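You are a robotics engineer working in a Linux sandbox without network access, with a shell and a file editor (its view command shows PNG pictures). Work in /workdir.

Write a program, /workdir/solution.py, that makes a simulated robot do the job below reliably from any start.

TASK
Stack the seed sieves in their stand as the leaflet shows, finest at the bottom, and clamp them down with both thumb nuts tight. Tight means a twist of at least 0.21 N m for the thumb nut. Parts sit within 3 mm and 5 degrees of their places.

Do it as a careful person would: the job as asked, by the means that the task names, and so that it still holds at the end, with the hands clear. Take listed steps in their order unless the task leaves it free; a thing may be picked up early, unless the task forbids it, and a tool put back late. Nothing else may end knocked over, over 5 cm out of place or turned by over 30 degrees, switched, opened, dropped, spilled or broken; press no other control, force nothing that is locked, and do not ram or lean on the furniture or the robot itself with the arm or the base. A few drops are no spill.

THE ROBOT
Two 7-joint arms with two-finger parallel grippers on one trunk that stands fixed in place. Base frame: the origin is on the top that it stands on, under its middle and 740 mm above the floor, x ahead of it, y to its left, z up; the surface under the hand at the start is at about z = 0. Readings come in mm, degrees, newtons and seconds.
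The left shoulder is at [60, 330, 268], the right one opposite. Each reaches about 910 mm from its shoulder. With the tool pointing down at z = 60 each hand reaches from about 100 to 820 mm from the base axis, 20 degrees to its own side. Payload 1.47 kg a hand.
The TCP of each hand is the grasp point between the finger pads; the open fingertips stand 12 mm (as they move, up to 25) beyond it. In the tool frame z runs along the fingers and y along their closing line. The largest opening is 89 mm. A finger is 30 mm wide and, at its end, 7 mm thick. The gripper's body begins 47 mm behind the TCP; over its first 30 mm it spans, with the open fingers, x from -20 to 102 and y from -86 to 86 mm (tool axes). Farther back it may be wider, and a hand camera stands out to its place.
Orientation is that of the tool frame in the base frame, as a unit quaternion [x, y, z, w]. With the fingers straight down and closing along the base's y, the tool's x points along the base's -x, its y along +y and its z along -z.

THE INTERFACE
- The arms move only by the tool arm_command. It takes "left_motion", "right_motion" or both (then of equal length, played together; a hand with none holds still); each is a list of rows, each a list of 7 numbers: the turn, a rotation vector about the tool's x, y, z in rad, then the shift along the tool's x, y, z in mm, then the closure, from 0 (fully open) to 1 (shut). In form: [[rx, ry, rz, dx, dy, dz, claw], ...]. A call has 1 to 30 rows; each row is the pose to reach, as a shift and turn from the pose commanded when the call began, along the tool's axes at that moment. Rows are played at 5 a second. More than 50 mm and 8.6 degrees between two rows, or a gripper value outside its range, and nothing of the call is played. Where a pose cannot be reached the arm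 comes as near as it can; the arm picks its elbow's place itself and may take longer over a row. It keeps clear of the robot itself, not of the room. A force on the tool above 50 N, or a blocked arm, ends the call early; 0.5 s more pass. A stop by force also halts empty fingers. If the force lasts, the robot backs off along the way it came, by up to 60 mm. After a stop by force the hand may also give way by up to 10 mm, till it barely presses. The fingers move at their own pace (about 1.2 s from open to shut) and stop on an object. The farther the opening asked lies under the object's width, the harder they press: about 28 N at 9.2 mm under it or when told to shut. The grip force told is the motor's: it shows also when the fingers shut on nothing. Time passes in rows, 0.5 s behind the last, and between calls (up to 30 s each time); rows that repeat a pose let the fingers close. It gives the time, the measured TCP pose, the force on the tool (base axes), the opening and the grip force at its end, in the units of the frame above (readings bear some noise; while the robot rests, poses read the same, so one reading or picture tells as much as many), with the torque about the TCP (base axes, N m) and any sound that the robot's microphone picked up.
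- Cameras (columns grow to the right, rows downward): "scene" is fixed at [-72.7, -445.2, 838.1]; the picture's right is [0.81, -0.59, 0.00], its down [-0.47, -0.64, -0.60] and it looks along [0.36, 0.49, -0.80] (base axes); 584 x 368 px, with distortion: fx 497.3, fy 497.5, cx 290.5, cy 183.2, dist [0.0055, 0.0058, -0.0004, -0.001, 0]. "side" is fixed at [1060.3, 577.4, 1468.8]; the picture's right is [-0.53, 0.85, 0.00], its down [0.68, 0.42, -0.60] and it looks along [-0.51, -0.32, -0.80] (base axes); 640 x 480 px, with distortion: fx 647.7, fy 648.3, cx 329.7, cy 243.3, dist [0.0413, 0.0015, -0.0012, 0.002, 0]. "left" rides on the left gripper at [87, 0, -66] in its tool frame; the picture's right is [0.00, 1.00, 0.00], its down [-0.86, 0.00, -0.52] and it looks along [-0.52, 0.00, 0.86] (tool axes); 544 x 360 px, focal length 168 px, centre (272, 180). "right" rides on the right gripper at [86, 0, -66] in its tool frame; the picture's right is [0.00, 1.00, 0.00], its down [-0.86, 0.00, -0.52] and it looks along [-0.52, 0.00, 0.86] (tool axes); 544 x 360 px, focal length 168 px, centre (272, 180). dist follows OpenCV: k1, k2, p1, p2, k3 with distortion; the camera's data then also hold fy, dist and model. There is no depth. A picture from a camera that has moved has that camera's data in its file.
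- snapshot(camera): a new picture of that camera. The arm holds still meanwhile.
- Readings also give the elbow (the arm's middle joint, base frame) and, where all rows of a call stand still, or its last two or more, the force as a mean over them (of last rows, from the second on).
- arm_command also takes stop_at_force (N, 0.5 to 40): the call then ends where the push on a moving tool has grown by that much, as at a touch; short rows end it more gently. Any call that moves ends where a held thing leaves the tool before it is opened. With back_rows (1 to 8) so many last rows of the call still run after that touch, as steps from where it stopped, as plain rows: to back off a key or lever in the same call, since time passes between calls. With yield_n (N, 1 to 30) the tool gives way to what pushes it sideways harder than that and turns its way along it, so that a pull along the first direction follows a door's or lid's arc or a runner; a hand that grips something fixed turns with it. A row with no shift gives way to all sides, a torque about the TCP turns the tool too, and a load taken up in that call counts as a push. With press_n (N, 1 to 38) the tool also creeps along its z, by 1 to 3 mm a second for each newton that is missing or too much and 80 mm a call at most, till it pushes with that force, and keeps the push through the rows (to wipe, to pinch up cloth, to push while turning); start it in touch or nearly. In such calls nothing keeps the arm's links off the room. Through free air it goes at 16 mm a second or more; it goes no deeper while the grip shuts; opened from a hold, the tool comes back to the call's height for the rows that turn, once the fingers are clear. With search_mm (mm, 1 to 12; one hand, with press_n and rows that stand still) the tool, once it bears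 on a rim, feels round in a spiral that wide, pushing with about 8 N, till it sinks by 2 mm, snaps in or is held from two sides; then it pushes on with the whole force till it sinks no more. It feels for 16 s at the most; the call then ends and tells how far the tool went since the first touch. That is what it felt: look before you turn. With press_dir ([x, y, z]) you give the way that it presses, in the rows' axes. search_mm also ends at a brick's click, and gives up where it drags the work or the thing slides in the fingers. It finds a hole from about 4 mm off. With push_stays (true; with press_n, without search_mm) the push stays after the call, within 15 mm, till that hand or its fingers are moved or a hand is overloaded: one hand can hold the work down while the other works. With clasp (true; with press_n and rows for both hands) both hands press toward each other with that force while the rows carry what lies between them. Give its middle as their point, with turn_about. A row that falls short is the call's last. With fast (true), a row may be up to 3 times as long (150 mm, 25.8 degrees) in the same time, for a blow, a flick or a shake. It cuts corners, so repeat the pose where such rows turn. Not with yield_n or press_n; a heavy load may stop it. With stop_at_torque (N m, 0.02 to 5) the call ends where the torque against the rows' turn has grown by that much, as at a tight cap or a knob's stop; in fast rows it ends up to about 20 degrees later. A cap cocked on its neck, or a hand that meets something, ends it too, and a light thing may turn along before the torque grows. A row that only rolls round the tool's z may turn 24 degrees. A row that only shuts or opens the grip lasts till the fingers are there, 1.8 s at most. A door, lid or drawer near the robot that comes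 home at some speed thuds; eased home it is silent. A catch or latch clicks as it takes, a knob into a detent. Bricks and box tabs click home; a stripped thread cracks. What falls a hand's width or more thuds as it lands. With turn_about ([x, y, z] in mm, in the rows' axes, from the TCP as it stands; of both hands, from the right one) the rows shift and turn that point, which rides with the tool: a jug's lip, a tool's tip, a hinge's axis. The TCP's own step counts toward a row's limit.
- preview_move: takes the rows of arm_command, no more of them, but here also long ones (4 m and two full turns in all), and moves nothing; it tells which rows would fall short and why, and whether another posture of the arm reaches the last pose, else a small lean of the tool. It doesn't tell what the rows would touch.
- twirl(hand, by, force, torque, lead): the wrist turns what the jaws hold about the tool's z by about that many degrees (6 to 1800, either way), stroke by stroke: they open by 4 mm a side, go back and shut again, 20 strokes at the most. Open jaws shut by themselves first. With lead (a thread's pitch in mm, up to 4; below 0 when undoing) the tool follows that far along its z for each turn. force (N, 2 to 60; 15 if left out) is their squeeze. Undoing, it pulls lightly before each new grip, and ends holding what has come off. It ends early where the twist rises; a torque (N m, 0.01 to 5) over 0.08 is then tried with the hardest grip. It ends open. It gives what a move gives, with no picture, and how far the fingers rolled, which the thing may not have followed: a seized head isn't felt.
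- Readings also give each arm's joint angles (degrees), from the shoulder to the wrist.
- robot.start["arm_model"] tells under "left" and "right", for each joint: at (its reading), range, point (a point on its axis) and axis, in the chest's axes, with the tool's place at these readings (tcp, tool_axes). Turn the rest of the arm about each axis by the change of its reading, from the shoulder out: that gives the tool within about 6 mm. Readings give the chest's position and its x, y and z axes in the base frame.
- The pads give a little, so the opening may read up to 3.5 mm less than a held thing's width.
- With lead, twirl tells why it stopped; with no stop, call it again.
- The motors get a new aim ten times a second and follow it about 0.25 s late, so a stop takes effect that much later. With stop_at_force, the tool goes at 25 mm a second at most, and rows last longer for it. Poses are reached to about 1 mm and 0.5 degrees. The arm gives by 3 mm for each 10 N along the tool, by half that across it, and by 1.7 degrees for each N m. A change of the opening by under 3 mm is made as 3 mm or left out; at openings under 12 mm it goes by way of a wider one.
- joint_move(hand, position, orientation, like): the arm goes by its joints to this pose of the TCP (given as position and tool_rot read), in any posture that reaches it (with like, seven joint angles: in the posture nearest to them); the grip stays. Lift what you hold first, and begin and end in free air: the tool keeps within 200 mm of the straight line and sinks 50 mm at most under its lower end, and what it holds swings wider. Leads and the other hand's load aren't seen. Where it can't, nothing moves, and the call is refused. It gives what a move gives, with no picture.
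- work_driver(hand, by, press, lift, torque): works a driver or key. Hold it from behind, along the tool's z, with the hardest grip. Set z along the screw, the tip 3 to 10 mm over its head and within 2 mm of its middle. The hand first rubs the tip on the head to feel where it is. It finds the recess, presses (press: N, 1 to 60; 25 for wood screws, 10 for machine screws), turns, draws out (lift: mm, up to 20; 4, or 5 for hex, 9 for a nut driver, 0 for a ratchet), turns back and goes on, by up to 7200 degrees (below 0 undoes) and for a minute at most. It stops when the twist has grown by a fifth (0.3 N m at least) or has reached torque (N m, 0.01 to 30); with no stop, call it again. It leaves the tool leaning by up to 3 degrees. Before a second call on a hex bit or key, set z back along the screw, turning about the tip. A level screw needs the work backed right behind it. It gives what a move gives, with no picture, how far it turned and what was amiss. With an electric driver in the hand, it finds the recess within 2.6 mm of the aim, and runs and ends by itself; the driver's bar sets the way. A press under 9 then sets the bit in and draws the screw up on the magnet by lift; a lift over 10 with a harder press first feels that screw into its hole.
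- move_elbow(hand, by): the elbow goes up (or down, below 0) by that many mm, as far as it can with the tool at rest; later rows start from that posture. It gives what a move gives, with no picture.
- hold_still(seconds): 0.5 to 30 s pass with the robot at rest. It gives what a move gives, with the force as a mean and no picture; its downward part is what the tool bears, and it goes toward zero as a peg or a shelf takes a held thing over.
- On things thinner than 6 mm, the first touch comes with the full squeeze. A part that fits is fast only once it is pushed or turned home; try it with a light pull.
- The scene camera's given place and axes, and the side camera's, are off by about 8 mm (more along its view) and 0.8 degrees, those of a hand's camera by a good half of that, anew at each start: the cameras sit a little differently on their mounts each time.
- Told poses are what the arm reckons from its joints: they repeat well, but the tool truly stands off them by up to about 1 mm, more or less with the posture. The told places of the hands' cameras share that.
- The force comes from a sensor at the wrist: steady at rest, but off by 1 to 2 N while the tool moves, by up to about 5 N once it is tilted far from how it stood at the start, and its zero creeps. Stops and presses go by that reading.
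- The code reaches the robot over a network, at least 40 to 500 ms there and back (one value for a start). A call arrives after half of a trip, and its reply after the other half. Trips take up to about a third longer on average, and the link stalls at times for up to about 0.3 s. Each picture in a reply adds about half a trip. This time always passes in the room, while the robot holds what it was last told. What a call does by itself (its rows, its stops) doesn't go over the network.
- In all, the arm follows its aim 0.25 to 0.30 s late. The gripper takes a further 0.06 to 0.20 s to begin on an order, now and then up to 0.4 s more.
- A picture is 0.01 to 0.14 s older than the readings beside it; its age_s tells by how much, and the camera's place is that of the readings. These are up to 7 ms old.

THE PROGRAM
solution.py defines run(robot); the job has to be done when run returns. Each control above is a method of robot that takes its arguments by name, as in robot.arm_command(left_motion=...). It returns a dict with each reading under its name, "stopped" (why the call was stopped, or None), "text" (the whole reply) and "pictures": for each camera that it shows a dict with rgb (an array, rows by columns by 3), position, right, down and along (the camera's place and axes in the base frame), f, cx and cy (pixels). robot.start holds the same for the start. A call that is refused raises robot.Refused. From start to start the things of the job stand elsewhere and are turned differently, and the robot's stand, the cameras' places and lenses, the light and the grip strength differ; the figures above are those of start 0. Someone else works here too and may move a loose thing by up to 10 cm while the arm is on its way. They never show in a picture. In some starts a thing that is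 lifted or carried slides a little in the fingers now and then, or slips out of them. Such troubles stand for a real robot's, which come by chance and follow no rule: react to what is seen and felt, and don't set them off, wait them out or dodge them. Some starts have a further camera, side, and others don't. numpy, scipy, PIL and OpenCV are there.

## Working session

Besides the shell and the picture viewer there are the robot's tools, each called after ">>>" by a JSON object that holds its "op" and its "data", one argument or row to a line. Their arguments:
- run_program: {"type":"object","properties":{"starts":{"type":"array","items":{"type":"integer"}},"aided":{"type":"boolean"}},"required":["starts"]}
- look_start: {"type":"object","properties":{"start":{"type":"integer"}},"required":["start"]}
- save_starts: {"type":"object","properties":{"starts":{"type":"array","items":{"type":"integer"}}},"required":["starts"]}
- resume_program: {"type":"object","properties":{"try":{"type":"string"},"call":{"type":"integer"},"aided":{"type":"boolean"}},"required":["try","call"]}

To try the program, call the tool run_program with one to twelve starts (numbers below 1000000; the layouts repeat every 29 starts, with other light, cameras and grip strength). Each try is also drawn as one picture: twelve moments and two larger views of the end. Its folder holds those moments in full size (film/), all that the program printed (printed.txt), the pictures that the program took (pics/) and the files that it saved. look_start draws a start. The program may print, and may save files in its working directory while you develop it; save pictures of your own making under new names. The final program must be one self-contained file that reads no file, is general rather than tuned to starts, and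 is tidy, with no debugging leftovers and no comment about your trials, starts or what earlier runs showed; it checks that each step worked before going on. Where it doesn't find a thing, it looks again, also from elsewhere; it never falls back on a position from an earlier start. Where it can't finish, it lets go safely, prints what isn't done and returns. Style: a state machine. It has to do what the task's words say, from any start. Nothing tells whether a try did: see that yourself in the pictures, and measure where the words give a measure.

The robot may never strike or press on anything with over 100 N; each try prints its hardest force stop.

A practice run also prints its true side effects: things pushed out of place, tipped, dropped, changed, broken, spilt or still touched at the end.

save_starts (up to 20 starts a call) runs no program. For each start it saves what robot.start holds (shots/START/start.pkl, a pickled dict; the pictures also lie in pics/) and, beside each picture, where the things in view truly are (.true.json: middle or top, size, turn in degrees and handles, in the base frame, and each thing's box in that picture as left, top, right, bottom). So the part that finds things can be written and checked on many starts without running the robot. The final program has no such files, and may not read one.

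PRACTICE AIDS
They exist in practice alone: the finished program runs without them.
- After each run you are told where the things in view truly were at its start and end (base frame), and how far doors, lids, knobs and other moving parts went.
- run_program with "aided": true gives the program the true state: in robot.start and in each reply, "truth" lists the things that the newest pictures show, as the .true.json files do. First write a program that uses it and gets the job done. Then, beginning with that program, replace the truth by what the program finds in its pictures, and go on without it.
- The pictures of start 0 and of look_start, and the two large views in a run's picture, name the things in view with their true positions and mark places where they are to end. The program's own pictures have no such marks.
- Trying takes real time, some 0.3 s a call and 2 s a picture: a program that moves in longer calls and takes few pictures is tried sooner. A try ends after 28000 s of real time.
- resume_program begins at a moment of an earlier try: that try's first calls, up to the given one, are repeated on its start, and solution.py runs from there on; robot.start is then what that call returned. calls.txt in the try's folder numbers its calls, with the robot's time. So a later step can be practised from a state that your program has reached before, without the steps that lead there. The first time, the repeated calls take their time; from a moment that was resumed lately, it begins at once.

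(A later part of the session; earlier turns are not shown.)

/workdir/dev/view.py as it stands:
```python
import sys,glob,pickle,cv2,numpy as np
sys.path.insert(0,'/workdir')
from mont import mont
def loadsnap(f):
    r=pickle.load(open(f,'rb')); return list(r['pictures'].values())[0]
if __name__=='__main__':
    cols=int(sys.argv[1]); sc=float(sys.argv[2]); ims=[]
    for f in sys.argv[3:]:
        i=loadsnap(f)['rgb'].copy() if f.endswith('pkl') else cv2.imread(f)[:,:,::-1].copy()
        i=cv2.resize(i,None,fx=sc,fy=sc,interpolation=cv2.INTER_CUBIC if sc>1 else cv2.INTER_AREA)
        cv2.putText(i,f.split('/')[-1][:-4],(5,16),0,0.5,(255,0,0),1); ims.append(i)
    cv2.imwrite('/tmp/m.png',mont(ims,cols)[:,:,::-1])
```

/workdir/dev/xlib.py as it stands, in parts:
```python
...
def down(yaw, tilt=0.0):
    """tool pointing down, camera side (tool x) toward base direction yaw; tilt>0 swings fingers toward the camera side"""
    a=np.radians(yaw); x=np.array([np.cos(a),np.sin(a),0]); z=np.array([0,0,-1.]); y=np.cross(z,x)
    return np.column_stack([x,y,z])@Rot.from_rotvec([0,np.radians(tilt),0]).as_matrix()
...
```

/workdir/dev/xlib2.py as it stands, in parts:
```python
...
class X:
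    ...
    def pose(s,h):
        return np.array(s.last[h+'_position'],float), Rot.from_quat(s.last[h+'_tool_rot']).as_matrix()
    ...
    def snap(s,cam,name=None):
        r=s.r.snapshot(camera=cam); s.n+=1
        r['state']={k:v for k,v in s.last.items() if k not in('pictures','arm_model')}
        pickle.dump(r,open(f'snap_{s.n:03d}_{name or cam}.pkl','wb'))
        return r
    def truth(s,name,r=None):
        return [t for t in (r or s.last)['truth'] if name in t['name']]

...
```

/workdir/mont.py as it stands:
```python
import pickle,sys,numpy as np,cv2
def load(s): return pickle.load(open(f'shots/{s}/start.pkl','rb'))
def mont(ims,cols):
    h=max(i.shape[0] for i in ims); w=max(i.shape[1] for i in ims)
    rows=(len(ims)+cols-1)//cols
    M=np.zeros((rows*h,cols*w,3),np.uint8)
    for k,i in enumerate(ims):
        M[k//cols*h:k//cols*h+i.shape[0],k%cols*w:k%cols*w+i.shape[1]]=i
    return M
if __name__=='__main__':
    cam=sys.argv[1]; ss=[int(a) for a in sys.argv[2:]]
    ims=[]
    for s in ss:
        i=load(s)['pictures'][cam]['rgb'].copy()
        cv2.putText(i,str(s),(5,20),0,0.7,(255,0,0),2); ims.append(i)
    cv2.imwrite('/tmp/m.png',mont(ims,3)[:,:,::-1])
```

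```bash
cd /workdir; python3 - <<'E'
import pickle,glob
for f in sorted(glob.glob('runs/010_start4/snap_*.pkl'))[:33]:
    r=pickle.load(open(f,'rb')); print(f[-22:], r['state']['time'], [t['centre'] for t in r['truth'] if 'bar' in t['name']], end=' | ')
E
cat > solution.py <<'E'
import sys; sys.path.insert(0,'/workdir/dev')
from xlib2 import *
def run(robot):
    x=X(robot)
    S=np.array(x.truth('stand',robot.start)[0]['centre'][:2])
    Y=lambda h,y: down(360-y if h=='left' else y)
    M=lambda h,p: np.array(p,float)*[1,1 if h=='left' else -1,1]
    def go(h,p,y):
        x.go(h,p,Y(h,y)); x.cmd[h]=x.pose(h)
    for h in('left','right'):
        x.go(h,[*x.pose(h)[0][:2],350]); go(h,M(h,[300,450,350]),130)
    for h in('left','right'):
        go(h,M(h,[400,330,350]),150); x.snap(h,h+'_B')
        go(h,M(h,[230,190,350]),175); x.snap(h,h+'_A')
        s=1 if h=='left' else -1
        go(h,[S[0]+40,S[1],270],175); x.snap(h,h+'_c1')
        go(h,[S[0],S[1]+s*40,270],90); x.snap(h,h+'_c2')
        go(h,[S[0]-40,S[1],270],0); x.snap(h,h+'_c3')
        go(h,[S[0]-40,S[1]+s*60,400],10); x.snap(h,h+'_c4')
        go(h,[*S,270],122);  x.snap(h,h+'_c5')
        go(h,[*S,100],122);  x.snap(h,h+'_c6')
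        go(h,[*S,300],122)
        go(h,M(h,[300,450,350]),130)
E
```

```text
/snap_001_pan_look.pkl 8.0 [[203.0, 119.0, 7.0]] | /snap_002_pan_held.pkl 11.5 [[203.0, 119.0, 7.0]] | tart4/snap_003_pan.pkl 17.6 [[203.0, 119.0, 7.0]] | tart4/snap_004_pan.pkl 20.5 [[203.0, 119.0, 7.0]] | tart4/snap_005_pan.pkl 23.8 [[203.0, 119.0, 7.0]] | snap_006_blue_look.pkl 30.6 [[203.0, 119.0, 7.0]] | snap_007_blue_held.pkl 34.1 [[203.0, 119.0, 7.0]] | art4/snap_008_blue.pkl 40.9 [[203.0, 119.0, 7.0]] | art4/snap_009_blue.pkl 44.5 [[203.0, 119.0, 7.0]] | art4/snap_010_blue.pkl 47.6 [[203.0, 119.0, 7.0]] | nap_011_green_look.pkl 55.4 [[203.0, 119.0, 7.0]] | nap_012_green_held.pkl 58.9 [[203.0, 119.0, 7.0]] | rt4/snap_013_green.pkl 65.3 [[203.0, 119.0, 7.0]] | rt4/snap_014_green.pkl 68.2 [[203.0, 119.0, 7.0]] | rt4/snap_015_green.pkl 71.0 [[203.0, 119.0, 7.0]] | ap_016_yellow_look.pkl 78.2 [[203.0, 119.0, 7.0]] | ap_017_yellow_held.pkl 81.5 [[203.0, 119.0, 7.0]] | t4/snap_018_yellow.pkl 87.0 [[203.0, 119.0, 7.0]] | t4/snap_019_yellow.pkl 90.0 [[203.0, 119.0, 7.0]] | t4/snap_020_yellow.pkl 92.9 [[203.0, 119.0, 7.0]] | /snap_021_red_look.pkl 100.9 [[203.0, 119.0, 7.0]] | /snap_022_red_held.pkl 104.3 [[203.0, 119.0, 7.0]] | tart4/snap_023_red.pkl 110.2 [[203.0, 119.0, 7.0]] | tart4/snap_024_red.pkl 113.1 [[203.0, 119.0, 7.0]] | tart4/snap_025_red.pkl 116.5 [[203.0, 119.0, 7.0]] | /snap_026_lid_look.pkl 123.1 [[203.0, 119.0, 7.0]] | /snap_027_lid_held.pkl 126.5 [[203.0, 119.0, 7.0]] | tart4/snap_028_lid.pkl 131.5 [[203.0, 119.0, 7.0]] | tart4/snap_029_lid.pkl 148.3 [[203.0, 119.0, 7.0]] | tart4/snap_030_lid.pkl 151.0 [[203.0, 119.0, 7.0]] | /snap_031_bar_look.pkl 157.9 [[193.0, 89.0, 7.0]] | /snap_032_bar_held.pkl 161.6 [[173.0, 33.0, 7.0]] | tart4/snap_033_bar.pkl 167.4 [[173.0, 33.0, 7.0]]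 | 
```

>>> {"op": "run_program", "data": {
  "starts": [1,2,3,5,6,7,8,9,10,11,12,13],
  "aided": true
}}

```text
start 1: the program ran to its end; ended at 59 s after 40 calls; force stops 0; side effects: none; picture: runs/011_start1/film.png
truly, at the start (base frame, mm): catch pan middle [339.0, -347.0, 18.0], turned 89.0 degrees; blue seed sieve middle [233.0, 282.0, 18.0], turned 46.0 degrees; green seed sieve middle [357.0, -150.0, 18.0], turned 79.0 degrees; yellow seed sieve middle [426.0, 235.0, 18.0], turned -20.0 degrees; red seed sieve middle [106.0, -84.0, 18.0], turned 44.0 degrees; sieve lid middle [454.0, 69.0, 18.0], turned 177.0 degrees; clamp bar middle [125.0, 100.0, 7.0], turned 145.0 degrees; thumb nut middle [81.0, -220.0, 12.0], turned 147.0 degrees; thumb nut middle [343.0, 400.0, 12.0], turned 41.0 degrees; seed sieve leaflet middle [632.0, 18.0, 133.0], turned -96.0 degrees; sieve stand middle [320.0, 50.0, 100.0], turned -90.0 degrees
truly, at the end (base frame, mm): catch pan middle [339.0, -347.0, 18.0], turned 89.0 degrees; blue seed sieve middle [233.0, 282.0, 18.0], turned 46.0 degrees; green seed sieve middle [357.0, -150.0, 18.0], turned 79.0 degrees; yellow seed sieve middle [426.0, 235.0, 18.0], turned -20.0 degrees; red seed sieve middle [106.0, -84.0, 18.0], turned 44.0 degrees; sieve lid middle [454.0, 69.0, 18.0], turned 177.0 degrees; clamp bar middle [125.0, 100.0, 7.0], turned 145.0 degrees; thumb nut middle [81.0, -220.0, 12.0], turned 147.0 degrees; thumb nut middle [343.0, 400.0, 12.0], turned 41.0 degrees
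go r at [ 228.3 -190.3  348.9] err [-1.7 -0.3 -1.1] j7 -115.0 F [-0.1, -0.4, 0.3] T [0.05, -0.02, 0.0] op 88.8 
go r at [ 300.1 -449.1  352.3] err [0.1 0.9 2.3] j7 -102.9 F [0.0, 0.0, 0.1] T [0.01, -0.01, 0.01] op 88.8

start 2: the program ran to its end; ended at 69 s after 40 calls; force stops 0; side effects: none; picture: runs/011_start2/film.png
truly, at the start (base frame, mm): catch pan middle [444.0, -311.0, 18.0], turned -126.0 degrees; blue seed sieve middle [325.0, 195.0, 18.0], turned -172.0 degrees; green seed sieve middle [411.0, -166.0, 18.0], turned 72.0 degrees; yellow seed sieve middle [539.0, 134.0, 18.0], turned -95.0 degrees; red seed sieve middle [225.0, -198.0, 18.0], turned 79.0 degrees; sieve lid middle [523.0, -51.0, 18.0], turned -164.0 degrees; clamp bar middle [188.0, 135.0, 7.0], turned -128.0 degrees; thumb nut middle [120.0, -204.0, 12.0], turned 167.0 degrees; thumb nut middle [428.0, 259.0, 12.0], turned 176.0 degrees; sieve stand middle [370.0, 0.0, 100.0], turned -90.0 degrees; seed sieve leaflet middle [711.0, 40.0, 133.0], turned -92.0 degrees
truly, at the end (base frame, mm): catch pan middle [444.0, -311.0, 18.0], turned -126.0 degrees; blue seed sieve middle [325.0, 195.0, 18.0], turned -172.0 degrees; green seed sieve middle [411.0, -166.0, 18.0], turned 72.0 degrees; yellow seed sieve middle [539.0, 134.0, 18.0], turned -95.0 degrees; red seed sieve middle [225.0, -198.0, 18.0], turned 79.0 degrees; sieve lid middle [523.0, -51.0, 18.0], turned -164.0 degrees; clamp bar middle [188.0, 135.0, 7.0], turned -128.0 degrees; thumb nut middle [120.0, -204.0, 12.0], turned 167.0 degrees; thumb nut middle [428.0, 259.0, 12.0], turned 176.0 degrees

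start 3: the program ran to its end; ended at 71 s after 40 calls; force stops 0; side effects: none; picture: runs/011_start3/film.png
truly, at the start (base frame, mm): catch pan middle [220.0, -173.0, 18.0], turned -81.0 degrees; blue seed sieve middle [290.0, 356.0, 18.0], turned -2.0 degrees; green seed sieve middle [517.0, -107.0, 18.0], turned 88.0 degrees; yellow seed sieve middle [539.0, 47.0, 18.0], turned -118.0 degrees; red seed sieve middle [347.0, -154.0, 18.0], turned -15.0 degrees; sieve lid middle [207.0, 193.0, 18.0], turned 57.0 degrees; clamp bar middle [204.0, -17.0, 7.0], turned 102.0 degrees; thumb nut middle [443.0, -265.0, 12.0], turned 162.0 degrees; thumb nut middle [525.0, 213.0, 12.0], turned 62.0 degrees; sieve stand middle [370.0, 0.0, 100.0], turned -90.0 degrees; seed sieve leaflet middle [717.0, 27.0, 133.0], turned -92.0 degrees
truly, at the end (base frame, mm): catch pan middle [220.0, -173.0, 18.0], turned -81.0 degrees; blue seed sieve middle [290.0, 356.0, 18.0], turned -2.0 degrees; green seed sieve middle [517.0, -107.0, 18.0], turned 88.0 degrees; yellow seed sieve middle [539.0, 47.0, 18.0], turned -118.0 degrees; red seed sieve middle [347.0, -154.0, 18.0], turned -15.0 degrees; sieve lid middle [207.0, 193.0, 18.0], turned 57.0 degrees; clamp bar middle [204.0, -17.0, 7.0], turned 102.0 degrees; thumb nut middle [443.0, -265.0, 12.0], turned 162.0 degrees; thumb nut middle [525.0, 213.0, 12.0], turned 62.0 degrees
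go l at [228.3 190.5 351.1] err [-1.7  0.5  1.1] j7 -141.9 F [0.0, 0.1, 0.1] T [-0.01, 0.01, 0.0] op 88.8 
go l at [410.5   3.  269.4] err [ 0.5  3.  -0.6] j7 -132.0 F [0.2, -0.1, -0.1] T [0.02, 0.02, 0.01] op 88.8 
go l at [370.8  -1.9 100.6] err [ 0.8 -1.9  0.6] j7 -73.0 F [0.2, -0.2, 0.4] T [0.02, 0.02, 0.01] op 88.8 
go r at [ 301.9 -449.4  350.9] err [1.9 0.6 0.9] j7 -105.2 F [0.1, 0.6, 0.3] T [-0.09, 0.0, -0.01] op 88.8

start 5: the program ran to its end; ended at 61 s after 40 calls; force stops 0; side effects: none; picture: runs/011_start5/film.png
truly, at the start (base frame, mm): catch pan middle [519.0, -193.0, 18.0], turned 135.0 degrees; blue seed sieve middle [333.0, 423.0, 18.0], turned -87.0 degrees; green seed sieve middle [431.0, -69.0, 18.0], turned 21.0 degrees; yellow seed sieve middle [381.0, 253.0, 18.0], turned -112.0 degrees; red seed sieve middle [230.0, -32.0, 18.0], turned -26.0 degrees; sieve lid middle [182.0, 236.0, 18.0], turned 3.0 degrees; clamp bar middle [207.0, 95.0, 7.0], turned -39.0 degrees; thumb nut middle [348.0, -280.0, 12.0], turned 56.0 degrees; thumb nut middle [270.0, 275.0, 12.0], turned -111.0 degrees; seed sieve leaflet middle [608.0, 157.0, 133.0], turned -88.0 degrees; sieve stand middle [370.0, 100.0, 100.0], turned -90.0 degrees
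truly, at the end (base frame, mm): catch pan middle [519.0, -193.0, 18.0], turned 135.0 degrees; blue seed sieve middle [333.0, 423.0, 18.0], turned -87.0 degrees; green seed sieve middle [431.0, -69.0, 18.0], turned 21.0 degrees; yellow seed sieve middle [381.0, 253.0, 18.0], turned -112.0 degrees; red seed sieve middle [230.0, -32.0, 18.0], turned -26.0 degrees; sieve lid middle [182.0, 236.0, 18.0], turned 3.0 degrees; clamp bar middle [207.0, 95.0, 7.0], turned -39.0 degrees; thumb nut middle [348.0, -280.0, 12.0], turned 56.0 degrees; thumb nut middle [270.0, 275.0, 12.0], turned -111.0 degrees
go r at [331.3  38.3 399.1] err [ 1.3 -1.7 -0.9] j7 43.8 F [0.4, 0.0, -0.1] T [-0.02, 0.03, 0.0] op 88.9

start 6: the program ran to its end; ended at 51 s after 40 calls; force stops 0; side effects: none; picture: runs/011_start6/film.png
truly, at the start (base frame, mm): catch pan middle [173.0, -406.0, 18.0], turned 103.0 degrees; blue seed sieve middle [294.0, 171.0, 18.0], turned 98.0 degrees; green seed sieve middle [425.0, -260.0, 18.0], turned 15.0 degrees; yellow seed sieve middle [438.0, 133.0, 18.0], turned 49.0 degrees; red seed sieve middle [148.0, -197.0, 18.0], turned -130.0 degrees; sieve lid middle [163.0, 18.0, 18.0], turned 96.0 degrees; clamp bar middle [480.0, -120.0, 7.0], turned -63.0 degrees; thumb nut middle [351.0, -357.0, 12.0], turned 98.0 degrees; thumb nut middle [359.0, 323.0, 12.0], turned 88.0 degrees; seed sieve leaflet middle [639.0, -4.0, 133.0], turned -90.0 degrees; sieve stand middle [320.0, -50.0, 100.0], turned -90.0 degrees
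truly, at the end (base frame, mm): catch pan middle [173.0, -406.0, 18.0], turned 103.0 degrees; blue seed sieve middle [294.0, 171.0, 18.0], turned 98.0 degrees; green seed sieve middle [425.0, -260.0, 18.0], turned 15.0 degrees; yellow seed sieve middle [438.0, 133.0, 18.0], turned 49.0 degrees; red seed sieve middle [148.0, -197.0, 18.0], turned -130.0 degrees; sieve lid middle [163.0, 18.0, 18.0], turned 96.0 degrees; clamp bar middle [480.0, -120.0, 7.0], turned -63.0 degrees; thumb nut middle [351.0, -357.0, 12.0], turned 98.0 degrees; thumb nut middle [359.0, 323.0, 12.0], turned 88.0 degrees
go r at [353.5 -55.7 270.1] err [33.5 34.3  0.1] j7 175.5 F [0.2, 0.4, -0.4] T [-0.06, 0.06, 0.01] op 88.8 
     ['right hand out of reach, approached as far as the arm can: row 3 (row 3: joint 7 at its end (1 is at the shoulder); short by 6.0 mm and 9.0 degrees)']
go r at [353.4 -55.7 270.1] err [73.4 -5.7  0.1] j7 175.4 F [0.3, 0.2, -0.3] T [-0.02, 0.05, 0.0] op 88.8 
     ['right hand out of reach, approached as far as the arm can: row 1 (row 1: joint 7 at its end (1 is at the shoulder); short by 3.0 mm and 7.0 degrees)']
go r at [353.4 -55.7 270.1] err [  73.4   54.3 -129.9] j7 175.4 F [0.3, 0.2, -0.3] T [-0.03, 0.04, 0.0] op 88.8 
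     ['right hand out of reach, approached as far as the arm can: row 1 (row 1: joint 7 at its end (1 is at the shoulder); short by 8.0 mm and 7.0 degrees)']
go r at [353.4 -55.7 270.1] err [33.4 -5.7  0.1] j7 175.4 F [0.3, 0.1, -0.4] T [-0.01, 0.05, 0.01] op 88.8 
     ['right hand out of reach, approached as far as the arm can: row 1 (row 1: joint 7 at its end (1 is at the shoulder); short by 6.0 mm and 7.0 degrees)']
go r at [353.4 -55.7 270.1] err [ 33.4  -5.7 170.1] j7 175.4 F [0.3, 0.2, -0.2] T [-0.03, 0.04, 0.01] op 88.8 
     ['right hand out of reach, approached as far as the arm can: row 1 (row 1: joint 7 at its end (1 is at the shoulder); short by 29.0 mm and 7.0 degrees)']
go r at [353.4 -55.7 270.1] err [ 33.4  -5.7 -29.9] j7 175.4 F [0.2, 0.3, -0.3] T [-0.03, 0.04, 0.01] op 88.8 
     ['right hand out of reach, approached as far as the arm can: row 1 (row 1: joint 7 at its end (1 is at the shoulder); short by 8.0 mm and 7.0 degrees)']

start 7: the program ran to its end; ended at 54 s after 40 calls; force stops 0; side effects: none; picture: runs/011_start7/film.png
truly, at the start (base frame, mm): catch pan middle [248.0, -401.0, 18.0], turned 104.0 degrees; blue seed sieve middle [350.0, 265.0, 18.0], turned 90.0 degrees; green seed sieve middle [454.0, -202.0, 18.0], turned 104.0 degrees; yellow seed sieve middle [396.0, 119.0, 18.0], turned 138.0 degrees; red seed sieve middle [340.0, -216.0, 18.0], turned 87.0 degrees; sieve lid middle [260.0, 107.0, 18.0], turned 101.0 degrees; clamp bar middle [183.0, -117.0, 7.0], turned 85.0 degrees; thumb nut middle [308.0, -306.0, 12.0], turned 105.0 degrees; thumb nut middle [424.0, 216.0, 12.0], turned 85.0 degrees; sieve stand middle [370.0, -50.0, 100.0], turned -90.0 degrees; seed sieve leaflet middle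 [625.0, -148.0, 133.0], turned -93.0 degrees
truly, at the end (base frame, mm): catch pan middle [248.0, -401.0, 18.0], turned 104.0 degrees; blue seed sieve middle [350.0, 265.0, 18.0], turned 90.0 degrees; green seed sieve middle [454.0, -202.0, 18.0], turned 104.0 degrees; yellow seed sieve middle [396.0, 119.0, 18.0], turned 138.0 degrees; red seed sieve middle [340.0, -216.0, 18.0], turned 87.0 degrees; sieve lid middle [260.0, 107.0, 18.0], turned 101.0 degrees; clamp bar middle [183.0, -117.0, 7.0], turned 85.0 degrees; thumb nut middle [308.0, -306.0, 12.0], turned 105.0 degrees; thumb nut middle [424.0, 216.0, 12.0], turned 85.0 degrees
go r at [406.3 -54.6 270.1] err [36.3 35.4  0.1] j7 175.2 F [0.4, 0.2, 0.1] T [-0.03, 0.05, -0.02] op 88.8 
     ['right hand out of reach, approached as far as the arm can: row 2 (row 2: joint 7 at its end (1 is at the shoulder); short by 4.0 mm and 5.0 degrees)']
go r at [406.3 -54.4 270.1] err [76.3 -4.4  0.1] j7 175.1 F [0.3, 0.6, 0.3] T [-0.08, 0.03, -0.01] op 88.8 
     ['right hand out of reach, approached as far as the arm can: row 1 (row 1: joint 7 at its end (1 is at the shoulder); short by 3.0 mm and 7.0 degrees)']
go r at [406.3 -54.5 270.1] err [  76.3   55.5 -129.9] j7 175.1 F [0.2, 0.5, 0.1] T [-0.07, 0.02, -0.01] op 88.8 
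     ['right hand out of reach, approached as far as the arm can: row 1 (row 1: joint 7 at its end (1 is at the shoulder); short by 8.0 mm and 7.0 degrees)']
go r at [406.3 -54.5 270.1] err [36.3 -4.5  0.1] j7 175.1 F [0.3, 0.5, 0.3] T [-0.06, 0.03, -0.01] op 88.8 
     ['right hand out of reach, approached as far as the arm can: row 1 (row 1: joint 7 at its end (1 is at the shoulder); short by 6.0 mm and 7.0 degrees)']
go r at [406.3 -54.5 270.1] err [ 36.3  -4.5 170.1] j7 175.1 F [0.3, 0.2, 0.1] T [-0.01, 0.03, -0.01] op 88.8 
     ['right hand out of reach, approached as far as the arm can: row 1 (row 1: joint 7 at its end (1 is at the shoulder); short by 29.0 mm and 7.0 degrees)']
go r at [406.3 -54.5 270.1] err [ 36.3  -4.5 -29.9] j7 175.1 F [0.5, 0.5, 0.0] T [-0.07, 0.06, -0.02] op 88.8 
     ['right hand out of reach, approached as far as the arm can: row 1 (row 1: joint 7 at its end (1 is at the shoulder); short by 8.0 mm and 7.0 degrees)']

start 8: the program ran to its end; ended at 62 s after 40 calls; force stops 0; side effects: none; picture: runs/011_start8/film.png
truly, at the start (base frame, mm): catch pan middle [424.0, -334.0, 18.0], turned -118.0 degrees; blue seed sieve middle [156.0, 194.0, 18.0], turned -15.0 degrees; green seed sieve middle [413.0, -161.0, 18.0], turned 35.0 degrees; yellow seed sieve middle [466.0, 189.0, 18.0], turned 58.0 degrees; red seed sieve middle [291.0, -244.0, 18.0], turned -64.0 degrees; sieve lid middle [340.0, 161.0, 18.0], turned 77.0 degrees; clamp bar middle [137.0, -19.0, 7.0], turned -107.0 degrees; thumb nut middle [274.0, -365.0, 12.0], turned 71.0 degrees; thumb nut middle [323.0, 332.0, 12.0], turned -59.0 degrees; seed sieve leaflet middle [668.0, -18.0, 133.0], turned -84.0 degrees; sieve stand middle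 [370.0, 0.0, 100.0], turned -90.0 degrees
truly, at the end (base frame, mm): catch pan middle [424.0, -334.0, 18.0], turned -118.0 degrees; blue seed sieve middle [156.0, 194.0, 18.0], turned -15.0 degrees; green seed sieve middle [413.0, -161.0, 18.0], turned 35.0 degrees; yellow seed sieve middle [466.0, 189.0, 18.0], turned 58.0 degrees; red seed sieve middle [291.0, -244.0, 18.0], turned -64.0 degrees; sieve lid middle [340.0, 161.0, 18.0], turned 77.0 degrees; clamp bar middle [137.0, -19.0, 7.0], turned -107.0 degrees; thumb nut middle [274.0, -365.0, 12.0], turned 71.0 degrees; thumb nut middle [323.0, 332.0, 12.0], turned -59.0 degrees
go r at [410.4  -1.2 268.2] err [ 0.4 -1.2 -1.8] j7 -132.2 F [0.1, 0.4, 0.5] T [-0.07, 0.02, 0.0] op 88.9 
go r at [ 303.1 -450.4  351.7] err [ 3.1 -0.4  1.7] j7 -105.5 F [0.0, 0.1, 0.5] T [-0.02, 0.0, 0.0] op 88.9

start 9: the program ran to its end; ended at 72 s after 40 calls; force stops 0; side effects: none; picture: runs/011_start9/film.png
truly, at the start (base frame, mm): catch pan middle [422.0, -267.0, 18.0], turned 17.0 degrees; blue seed sieve middle [305.0, 375.0, 18.0], turned -152.0 degrees; green seed sieve middle [387.0, -125.0, 18.0], turned -55.0 degrees; yellow seed sieve middle [460.0, 155.0, 18.0], turned -2.0 degrees; red seed sieve middle [238.0, -165.0, 18.0], turned -19.0 degrees; sieve lid middle [232.0, 215.0, 18.0], turned 64.0 degrees; clamp bar middle [212.0, 48.0, 7.0], turned -84.0 degrees; thumb nut middle [132.0, -197.0, 12.0], turned 135.0 degrees; thumb nut middle [400.0, 288.0, 12.0], turned 40.0 degrees; sieve stand middle [320.0, 50.0, 100.0], turned -90.0 degrees; seed sieve leaflet middle [644.0, -27.0, 133.0], turned -92.0 degrees
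truly, at the end (base frame, mm): catch pan middle [422.0, -267.0, 18.0], turned 17.0 degrees; blue seed sieve middle [305.0, 375.0, 18.0], turned -152.0 degrees; green seed sieve middle [387.0, -125.0, 18.0], turned -55.0 degrees; yellow seed sieve middle [460.0, 155.0, 18.0], turned -2.0 degrees; red seed sieve middle [238.0, -165.0, 18.0], turned -19.0 degrees; sieve lid middle [232.0, 215.0, 18.0], turned 64.0 degrees; clamp bar middle [212.0, 48.0, 7.0], turned -84.0 degrees; thumb nut middle [132.0, -197.0, 12.0], turned 135.0 degrees; thumb nut middle [400.0, 288.0, 12.0], turned 40.0 degrees
go l at [227.7 190.8 349.5] err [-2.3  0.8 -0.5] j7 -124.0 F [0.0, 0.9, -0.4] T [-0.13, 0.01, 0.0] op 88.8 
go r at [ 398.  -331.1  350.6] err [-2.  -1.1  0.6] j7 -129.7 F [0.2, -0.1, 0.5] T [0.02, 0.02, 0.01] op 88.8 
go r at [358.6  49.7 272.3] err [-1.4 -0.3  2.3] j7 -123.5 F [0.0, -0.1, 0.3] T [0.01, 0.0, 0.01] op 88.8

start 10: the program ran to its end; ended at 56 s after 40 calls; force stops 0; side effects: none; picture: runs/011_start10/film.png
truly, at the start (base frame, mm): catch pan middle [470.0, -423.0, 18.0], turned -128.0 degrees; blue seed sieve middle [216.0, 193.0, 18.0], turned -15.0 degrees; green seed sieve middle [357.0, -258.0, 18.0], turned -8.0 degrees; yellow seed sieve middle [470.0, 110.0, 18.0], turned -71.0 degrees; red seed sieve middle [134.0, -141.0, 18.0], turned -90.0 degrees; sieve lid middle [137.0, 73.0, 18.0], turned -114.0 degrees; clamp bar middle [502.0, -178.0, 7.0], turned 90.0 degrees; thumb nut middle [232.0, -238.0, 12.0], turned -41.0 degrees; thumb nut middle [397.0, 276.0, 12.0], turned 15.0 degrees; sieve stand middle [370.0, -50.0, 100.0], turned -90.0 degrees; seed sieve leaflet middle [688.0, -103.0, 133.0],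 turned -98.0 degrees
truly, at the end (base frame, mm): catch pan middle [470.0, -423.0, 18.0], turned -128.0 degrees; blue seed sieve middle [216.0, 193.0, 18.0], turned -15.0 degrees; green seed sieve middle [357.0, -258.0, 18.0], turned -8.0 degrees; yellow seed sieve middle [470.0, 110.0, 18.0], turned -71.0 degrees; red seed sieve middle [134.0, -141.0, 18.0], turned -90.0 degrees; sieve lid middle [137.0, 73.0, 18.0], turned -114.0 degrees; clamp bar middle [502.0, -178.0, 7.0], turned 90.0 degrees; thumb nut middle [232.0, -238.0, 12.0], turned -41.0 degrees; thumb nut middle [397.0, 276.0, 12.0], turned 15.0 degrees
go l at [408.9 -49.6 271.7] err [-1.1  0.4  1.7] j7 -127.2 F [0.0, 0.3, 0.1] T [-0.05, 0.0, 0.0] op 88.8 
go l at [370.7 -48.1  99.2] err [ 0.7  1.9 -0.8] j7 -69.6 F [0.0, 0.2, -0.1] T [-0.04, 0.01, 0.01] op 88.8 
go r at [405.7 -54.1 270.3] err [35.7 35.9  0.3] j7 175.3 F [-0.1, 0.0, 0.0] T [0.0, -0.01, 0.0] op 88.8 
     ['right hand out of reach, approached as far as the arm can: row 2 (row 2: joint 7 at its end (1 is at the shoulder); short by 4.0 mm and 5.0 degrees)']
go r at [405.7 -54.  270.3] err [75.7 -4.   0.3] j7 175.3 F [-0.1, 0.1, 0.2] T [-0.01, -0.01, 0.0] op 88.8 
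     ['right hand out of reach, approached as far as the arm can: row 1 (row 1: joint 7 at its end (1 is at the shoulder); short by 3.0 mm and 7.0 degrees)']
go r at [405.7 -54.  270.3] err [  75.7   56.  -129.7] j7 175.3 F [0.2, 0.2, 0.0] T [-0.03, 0.03, 0.0] op 88.8 
     ['right hand out of reach, approached as far as the arm can: row 1 (row 1: joint 7 at its end (1 is at the shoulder); short by 8.0 mm and 7.0 degrees)']
go r at [405.7 -54.  270.3] err [35.7 -4.   0.3] j7 175.3 F [0.0, 0.0, 0.0] T [0.0, 0.0, 0.0] op 88.8 
     ['right hand out of reach, approached as far as the arm can: row 1 (row 1: joint 7 at its end (1 is at the shoulder); short by 6.0 mm and 7.0 degrees)']
go r at [405.7 -54.  270.3] err [ 35.7  -4.  170.3] j7 175.3 F [-0.1, 0.0, 0.2] T [0.01, -0.01, 0.0] op 88.8 
     ['right hand out of reach, approached as far as the arm can: row 1 (row 1: joint 7 at its end (1 is at the shoulder); short by 29.0 mm and 7.0 degrees)']
go r at [405.7 -54.  270.3] err [ 35.7  -4.  -29.7] j7 175.3 F [0.1, 0.1, 0.0] T [-0.02, 0.03, 0.0] op 88.8 
     ['right hand out of reach, approached as far as the arm can: row 1 (row 1: joint 7 at its end (1 is at the shoulder); short by 8.0 mm and 7.0 degrees)']

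start 11: the program ran to its end; ended at 63 s after 40 calls; force stops 0; side effects: none; picture: runs/011_start11/film.png
truly, at the start (base frame, mm): catch pan middle [434.0, -341.0, 18.0], turned -47.0 degrees; blue seed sieve middle [316.0, 223.0, 18.0], turned -98.0 degrees; green seed sieve middle [440.0, -210.0, 18.0], turned -129.0 degrees; yellow seed sieve middle [436.0, 156.0, 18.0], turned 158.0 degrees; red seed sieve middle [293.0, -211.0, 18.0], turned -129.0 degrees; sieve lid middle [116.0, -141.0, 18.0], turned -97.0 degrees; clamp bar middle [169.0, 135.0, 7.0], turned 174.0 degrees; thumb nut middle [71.0, -224.0, 12.0], turned 114.0 degrees; thumb nut middle [484.0, 343.0, 12.0], turned 9.0 degrees; seed sieve leaflet middle [647.0, -112.0, 133.0], turned -82.0 degrees; sieve stand middle [320.0, 0.0, 100.0], turned -90.0 degrees
truly, at the end (base frame, mm): catch pan middle [434.0, -341.0, 18.0], turned -47.0 degrees; blue seed sieve middle [316.0, 223.0, 18.0], turned -98.0 degrees; green seed sieve middle [440.0, -210.0, 18.0], turned -129.0 degrees; yellow seed sieve middle [436.0, 156.0, 18.0], turned 158.0 degrees; red seed sieve middle [293.0, -211.0, 18.0], turned -129.0 degrees; sieve lid middle [116.0, -141.0, 18.0], turned -97.0 degrees; clamp bar middle [169.0, 135.0, 7.0], turned 174.0 degrees; thumb nut middle [71.0, -224.0, 12.0], turned 114.0 degrees; thumb nut middle [484.0, 343.0, 12.0], turned 9.0 degrees
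go l at [399.1 331.7 349.3] err [-0.9  1.7 -0.7] j7 -139.7 F [0.1, 0.2, 0.0] T [-0.03, 0.03, 0.0] op 88.8 
go l at [228.6 189.6 348.6] err [-1.4 -0.4 -1.4] j7 -134.6 F [-0.4, -0.2, -0.2] T [0.04, -0.03, 0.0] op 88.8 
go r at [ 298.7 -450.2  347.8] err [-1.3 -0.2 -2.2] j7 -105.5 F [0.1, 0.0, -0.3] T [0.01, 0.01, 0.01] op 88.8

start 12: the program ran to its end; ended at 72 s after 40 calls; force stops 0; side effects: none; picture: runs/011_start12/film.png
truly, at the start (base frame, mm): catch pan middle [217.0, -324.0, 18.0], turned -119.0 degrees; blue seed sieve middle [346.0, 366.0, 18.0], turned -118.0 degrees; green seed sieve middle [305.0, -104.0, 18.0], turned -95.0 degrees; yellow seed sieve middle [460.0, 230.0, 18.0], turned 112.0 degrees; red seed sieve middle [112.0, 32.0, 18.0], turned 2.0 degrees; sieve lid middle [205.0, 218.0, 18.0], turned -22.0 degrees; clamp bar middle [238.0, 78.0, 7.0], turned -70.0 degrees; thumb nut middle [353.0, -201.0, 12.0], turned 175.0 degrees; thumb nut middle [551.0, 274.0, 12.0], turned -115.0 degrees; sieve stand middle [370.0, 50.0, 100.0], turned -90.0 degrees; seed sieve leaflet middle [694.0, 49.0, 133.0], turned -89.0 degrees
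truly, at the end (base frame, mm): catch pan middle [217.0, -324.0, 18.0], turned -119.0 degrees; blue seed sieve middle [346.0, 366.0, 18.0], turned -118.0 degrees; green seed sieve middle [305.0, -104.0, 18.0], turned -95.0 degrees; yellow seed sieve middle [460.0, 230.0, 18.0], turned 112.0 degrees; red seed sieve middle [112.0, 32.0, 18.0], turned 2.0 degrees; sieve lid middle [205.0, 218.0, 18.0], turned -22.0 degrees; clamp bar middle [238.0, 78.0, 7.0], turned -70.0 degrees; thumb nut middle [353.0, -201.0, 12.0], turned 175.0 degrees; thumb nut middle [551.0, 274.0, 12.0], turned -115.0 degrees
go l at [230.6 188.4 348.4] err [ 0.6 -1.6 -1.6] j7 -134.3 F [0.1, 0.2, 0.1] T [-0.03, 0.01, 0.0] op 88.8

start 13: the program ran to its end; ended at 57 s after 40 calls; force stops 0; side effects: none; picture: runs/011_start13/film.png
truly, at the start (base frame, mm): catch pan middle [467.0, -221.0, 18.0], turned 174.0 degrees; blue seed sieve middle [224.0, 390.0, 18.0], turned -104.0 degrees; green seed sieve middle [448.0, -59.0, 18.0], turned 71.0 degrees; yellow seed sieve middle [411.0, 282.0, 18.0], turned -102.0 degrees; red seed sieve middle [337.0, -87.0, 18.0], turned -80.0 degrees; sieve lid middle [182.0, 17.0, 18.0], turned -119.0 degrees; clamp bar middle [145.0, 205.0, 7.0], turned 79.0 degrees; thumb nut middle [253.0, -118.0, 12.0], turned -11.0 degrees; thumb nut middle [444.0, 401.0, 12.0], turned 55.0 degrees; sieve stand middle [370.0, 100.0, 100.0], turned -90.0 degrees; seed sieve leaflet middle [642.0, 196.0, 133.0], turned -94.0 degrees
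truly, at the end (base frame, mm): catch pan middle [467.0, -221.0, 18.0], turned 174.0 degrees; blue seed sieve middle [224.0, 390.0, 18.0], turned -104.0 degrees; green seed sieve middle [448.0, -59.0, 18.0], turned 71.0 degrees; yellow seed sieve middle [411.0, 282.0, 18.0], turned -102.0 degrees; red seed sieve middle [337.0, -87.0, 18.0], turned -80.0 degrees; sieve lid middle [182.0, 17.0, 18.0], turned -119.0 degrees; clamp bar middle [145.0, 205.0, 7.0], turned 79.0 degrees; thumb nut middle [253.0, -118.0, 12.0], turned -11.0 degrees; thumb nut middle [444.0, 401.0, 12.0], turned 55.0 degrees
go r at [ 299.9 -448.3  346.8] err [-0.1  1.7 -3.2] j7 -142.4 F [0.1, 0.0, 0.2] T [0.0, 0.01, 0.0] op 88.7
```

```bash
cd /workdir; python3 - <<'E'
import pickle,glob
for s in (5,6):
  print(pickle.load(open(f'shots/{s}/start.pkl','rb'))['right_joint angles'])
  for f in sorted(glob.glob(f'runs/011_start{s}/snap_*.pkl'))[:12 if s==6 else 16]:
    r=pickle.load(open(f,'rb')); h='left' if 'left' in f else 'right'
    if h=='right' or s==5: print(s,f[-12:-4], r['state']['time'], r['state'][h+'_joint angles'], r['state'][h+'_elbow'])
import numpy as np
print([ (round(pickle.load(open(f'shots/{s}/start.pkl','rb'))['left_joint angles'][6]),round(pickle.load(open(f'shots/{s}/start.pkl','rb'))['right_joint angles'][6])) for s in range(40)])
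E
python3 dev/view.py 4 0.85 runs/011_start11/snap_*.pkl
```

```text
[57.9, -20.6, -20.1, 124.7, -7.1, 74.9, -139.2]
5 1_left_B 9.8 [27.5, -29.1, -20.6, 122.2, -9.8, 85.5, -139.9] [-20.1, 392.0, 548.2]
5 2_left_A 11.9 [38.7, -50.6, 0.6, 136.7, 0.4, 94.0, -136.3] [-90.9, 450.1, 494.2]
5 _left_c1 13.9 [37.8, -10.9, -4.2, 121.5, -1.2, 69.5, -140.7] [58.9, 335.0, 566.0]
5 _left_c2 17.1 [26.6, -22.2, 4.1, 131.8, 1.9, 70.2, -60.2] [3.1, 354.1, 559.0]
5 _left_c3 20.3 [14.1, -26.3, 22.4, 133.2, 10.1, 71.3, 31.1] [-29.0, 332.0, 552.0]
5 _left_c4 21.9 [13.9, -29.7, 12.3, 115.4, 6.2, 93.6, 15.0] [-40.0, 343.0, 547.9]
5 _left_c5 25.6 [34.9, -17.2, 1.3, 127.7, 0.8, 69.9, -86.0] [28.8, 349.9, 562.9]
5 _left_c6 27.4 [34.3, -3.7, 2.1, 144.6, -0.2, 39.1, -85.2] [86.9, 309.0, 563.9]
5 _right_B 34.2 [44.9, -33.4, -32.0, 121.7, -17.2, 87.5, -131.9] [-8.1, -437.1, 537.1]
5 _right_A 37.0 [54.1, -51.2, -8.4, 136.0, -6.2, 94.8, -126.9] [-48.9, -493.1, 492.2]
5 right_c1 40.4 [57.1, 15.1, -7.2, 91.0, 1.9, 73.9, -125.5] [133.9, -227.0, 536.9]
5 right_c2 43.6 [61.2, 4.0, -9.9, 105.4, 0.4, 70.6, -38.6] [102.9, -270.9, 556.9]
5 right_c3 46.8 [65.2, 6.0, -7.6, 102.8, 0.7, 71.4, 57.4] [101.1, -258.0, 554.1]
5 right_c4 48.4 [61.8, -2.3, -8.0, 91.4, -0.1, 91.0, 43.8] [85.1, -298.2, 563.1]
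5 right_c5 52.2 [56.6, 10.5, -2.4, 97.0, 0.4, 72.6, -68.1] [120.0, -243.0, 546.9]
5 right_c6 54.1 [59.2, 20.6, -5.4, 112.5, 2.5, 47.1, -69.6] [141.9, -201.9, 523.9]
[-56.5, -10.9, 43.0, 114.5, 7.7, 73.7, 163.7]
6 _right_B 36.0 [-88.0, -60.1, 47.5, 118.1, 41.9, 106.7, 164.6] [90.0, -93.1, 445.1]
6 _right_A 39.3 [-93.5, -98.9, 19.0, 124.3, 38.5, 149.0, 123.0] [95.1, -34.1, 271.8]
6 right_c1 41.2 [-90.7, -106.7, 34.5, 114.1, 83.6, 147.0, 165.3] [92.9, -36.9, 224.9]
6 right_c2 42.6 [-97.6, -111.4, 27.1, 115.5, 86.7, 154.7, 175.5] [121.9, -45.9, 205.0]
[(-150, -140), (-152, -138), (-151, -139), (-149, -139), (-145, -138), (-156, -139), (-138, 164), (-142, 147), (-146, -138), (-138, -139), (-140, 156), (-153, -139), (-151, -138), (-144, -148), (-139, 151), (-148, -139), (-151, -138), (-150, -139), (-154, -139), (-154, -138), (-141, -138), (-137, 145), (-147, -139), (-150, -138), (-156, -150), (-139, 150), (-139, -141), (-138, -139), (-156, -138), (-138, -140), (-139, -139), (-139, -147), (-138, -138), (-138, -138), (-139, -141), (-140, 155), (-140, 145), (-141, -139), (-138, -139), (-142, -139)]
```

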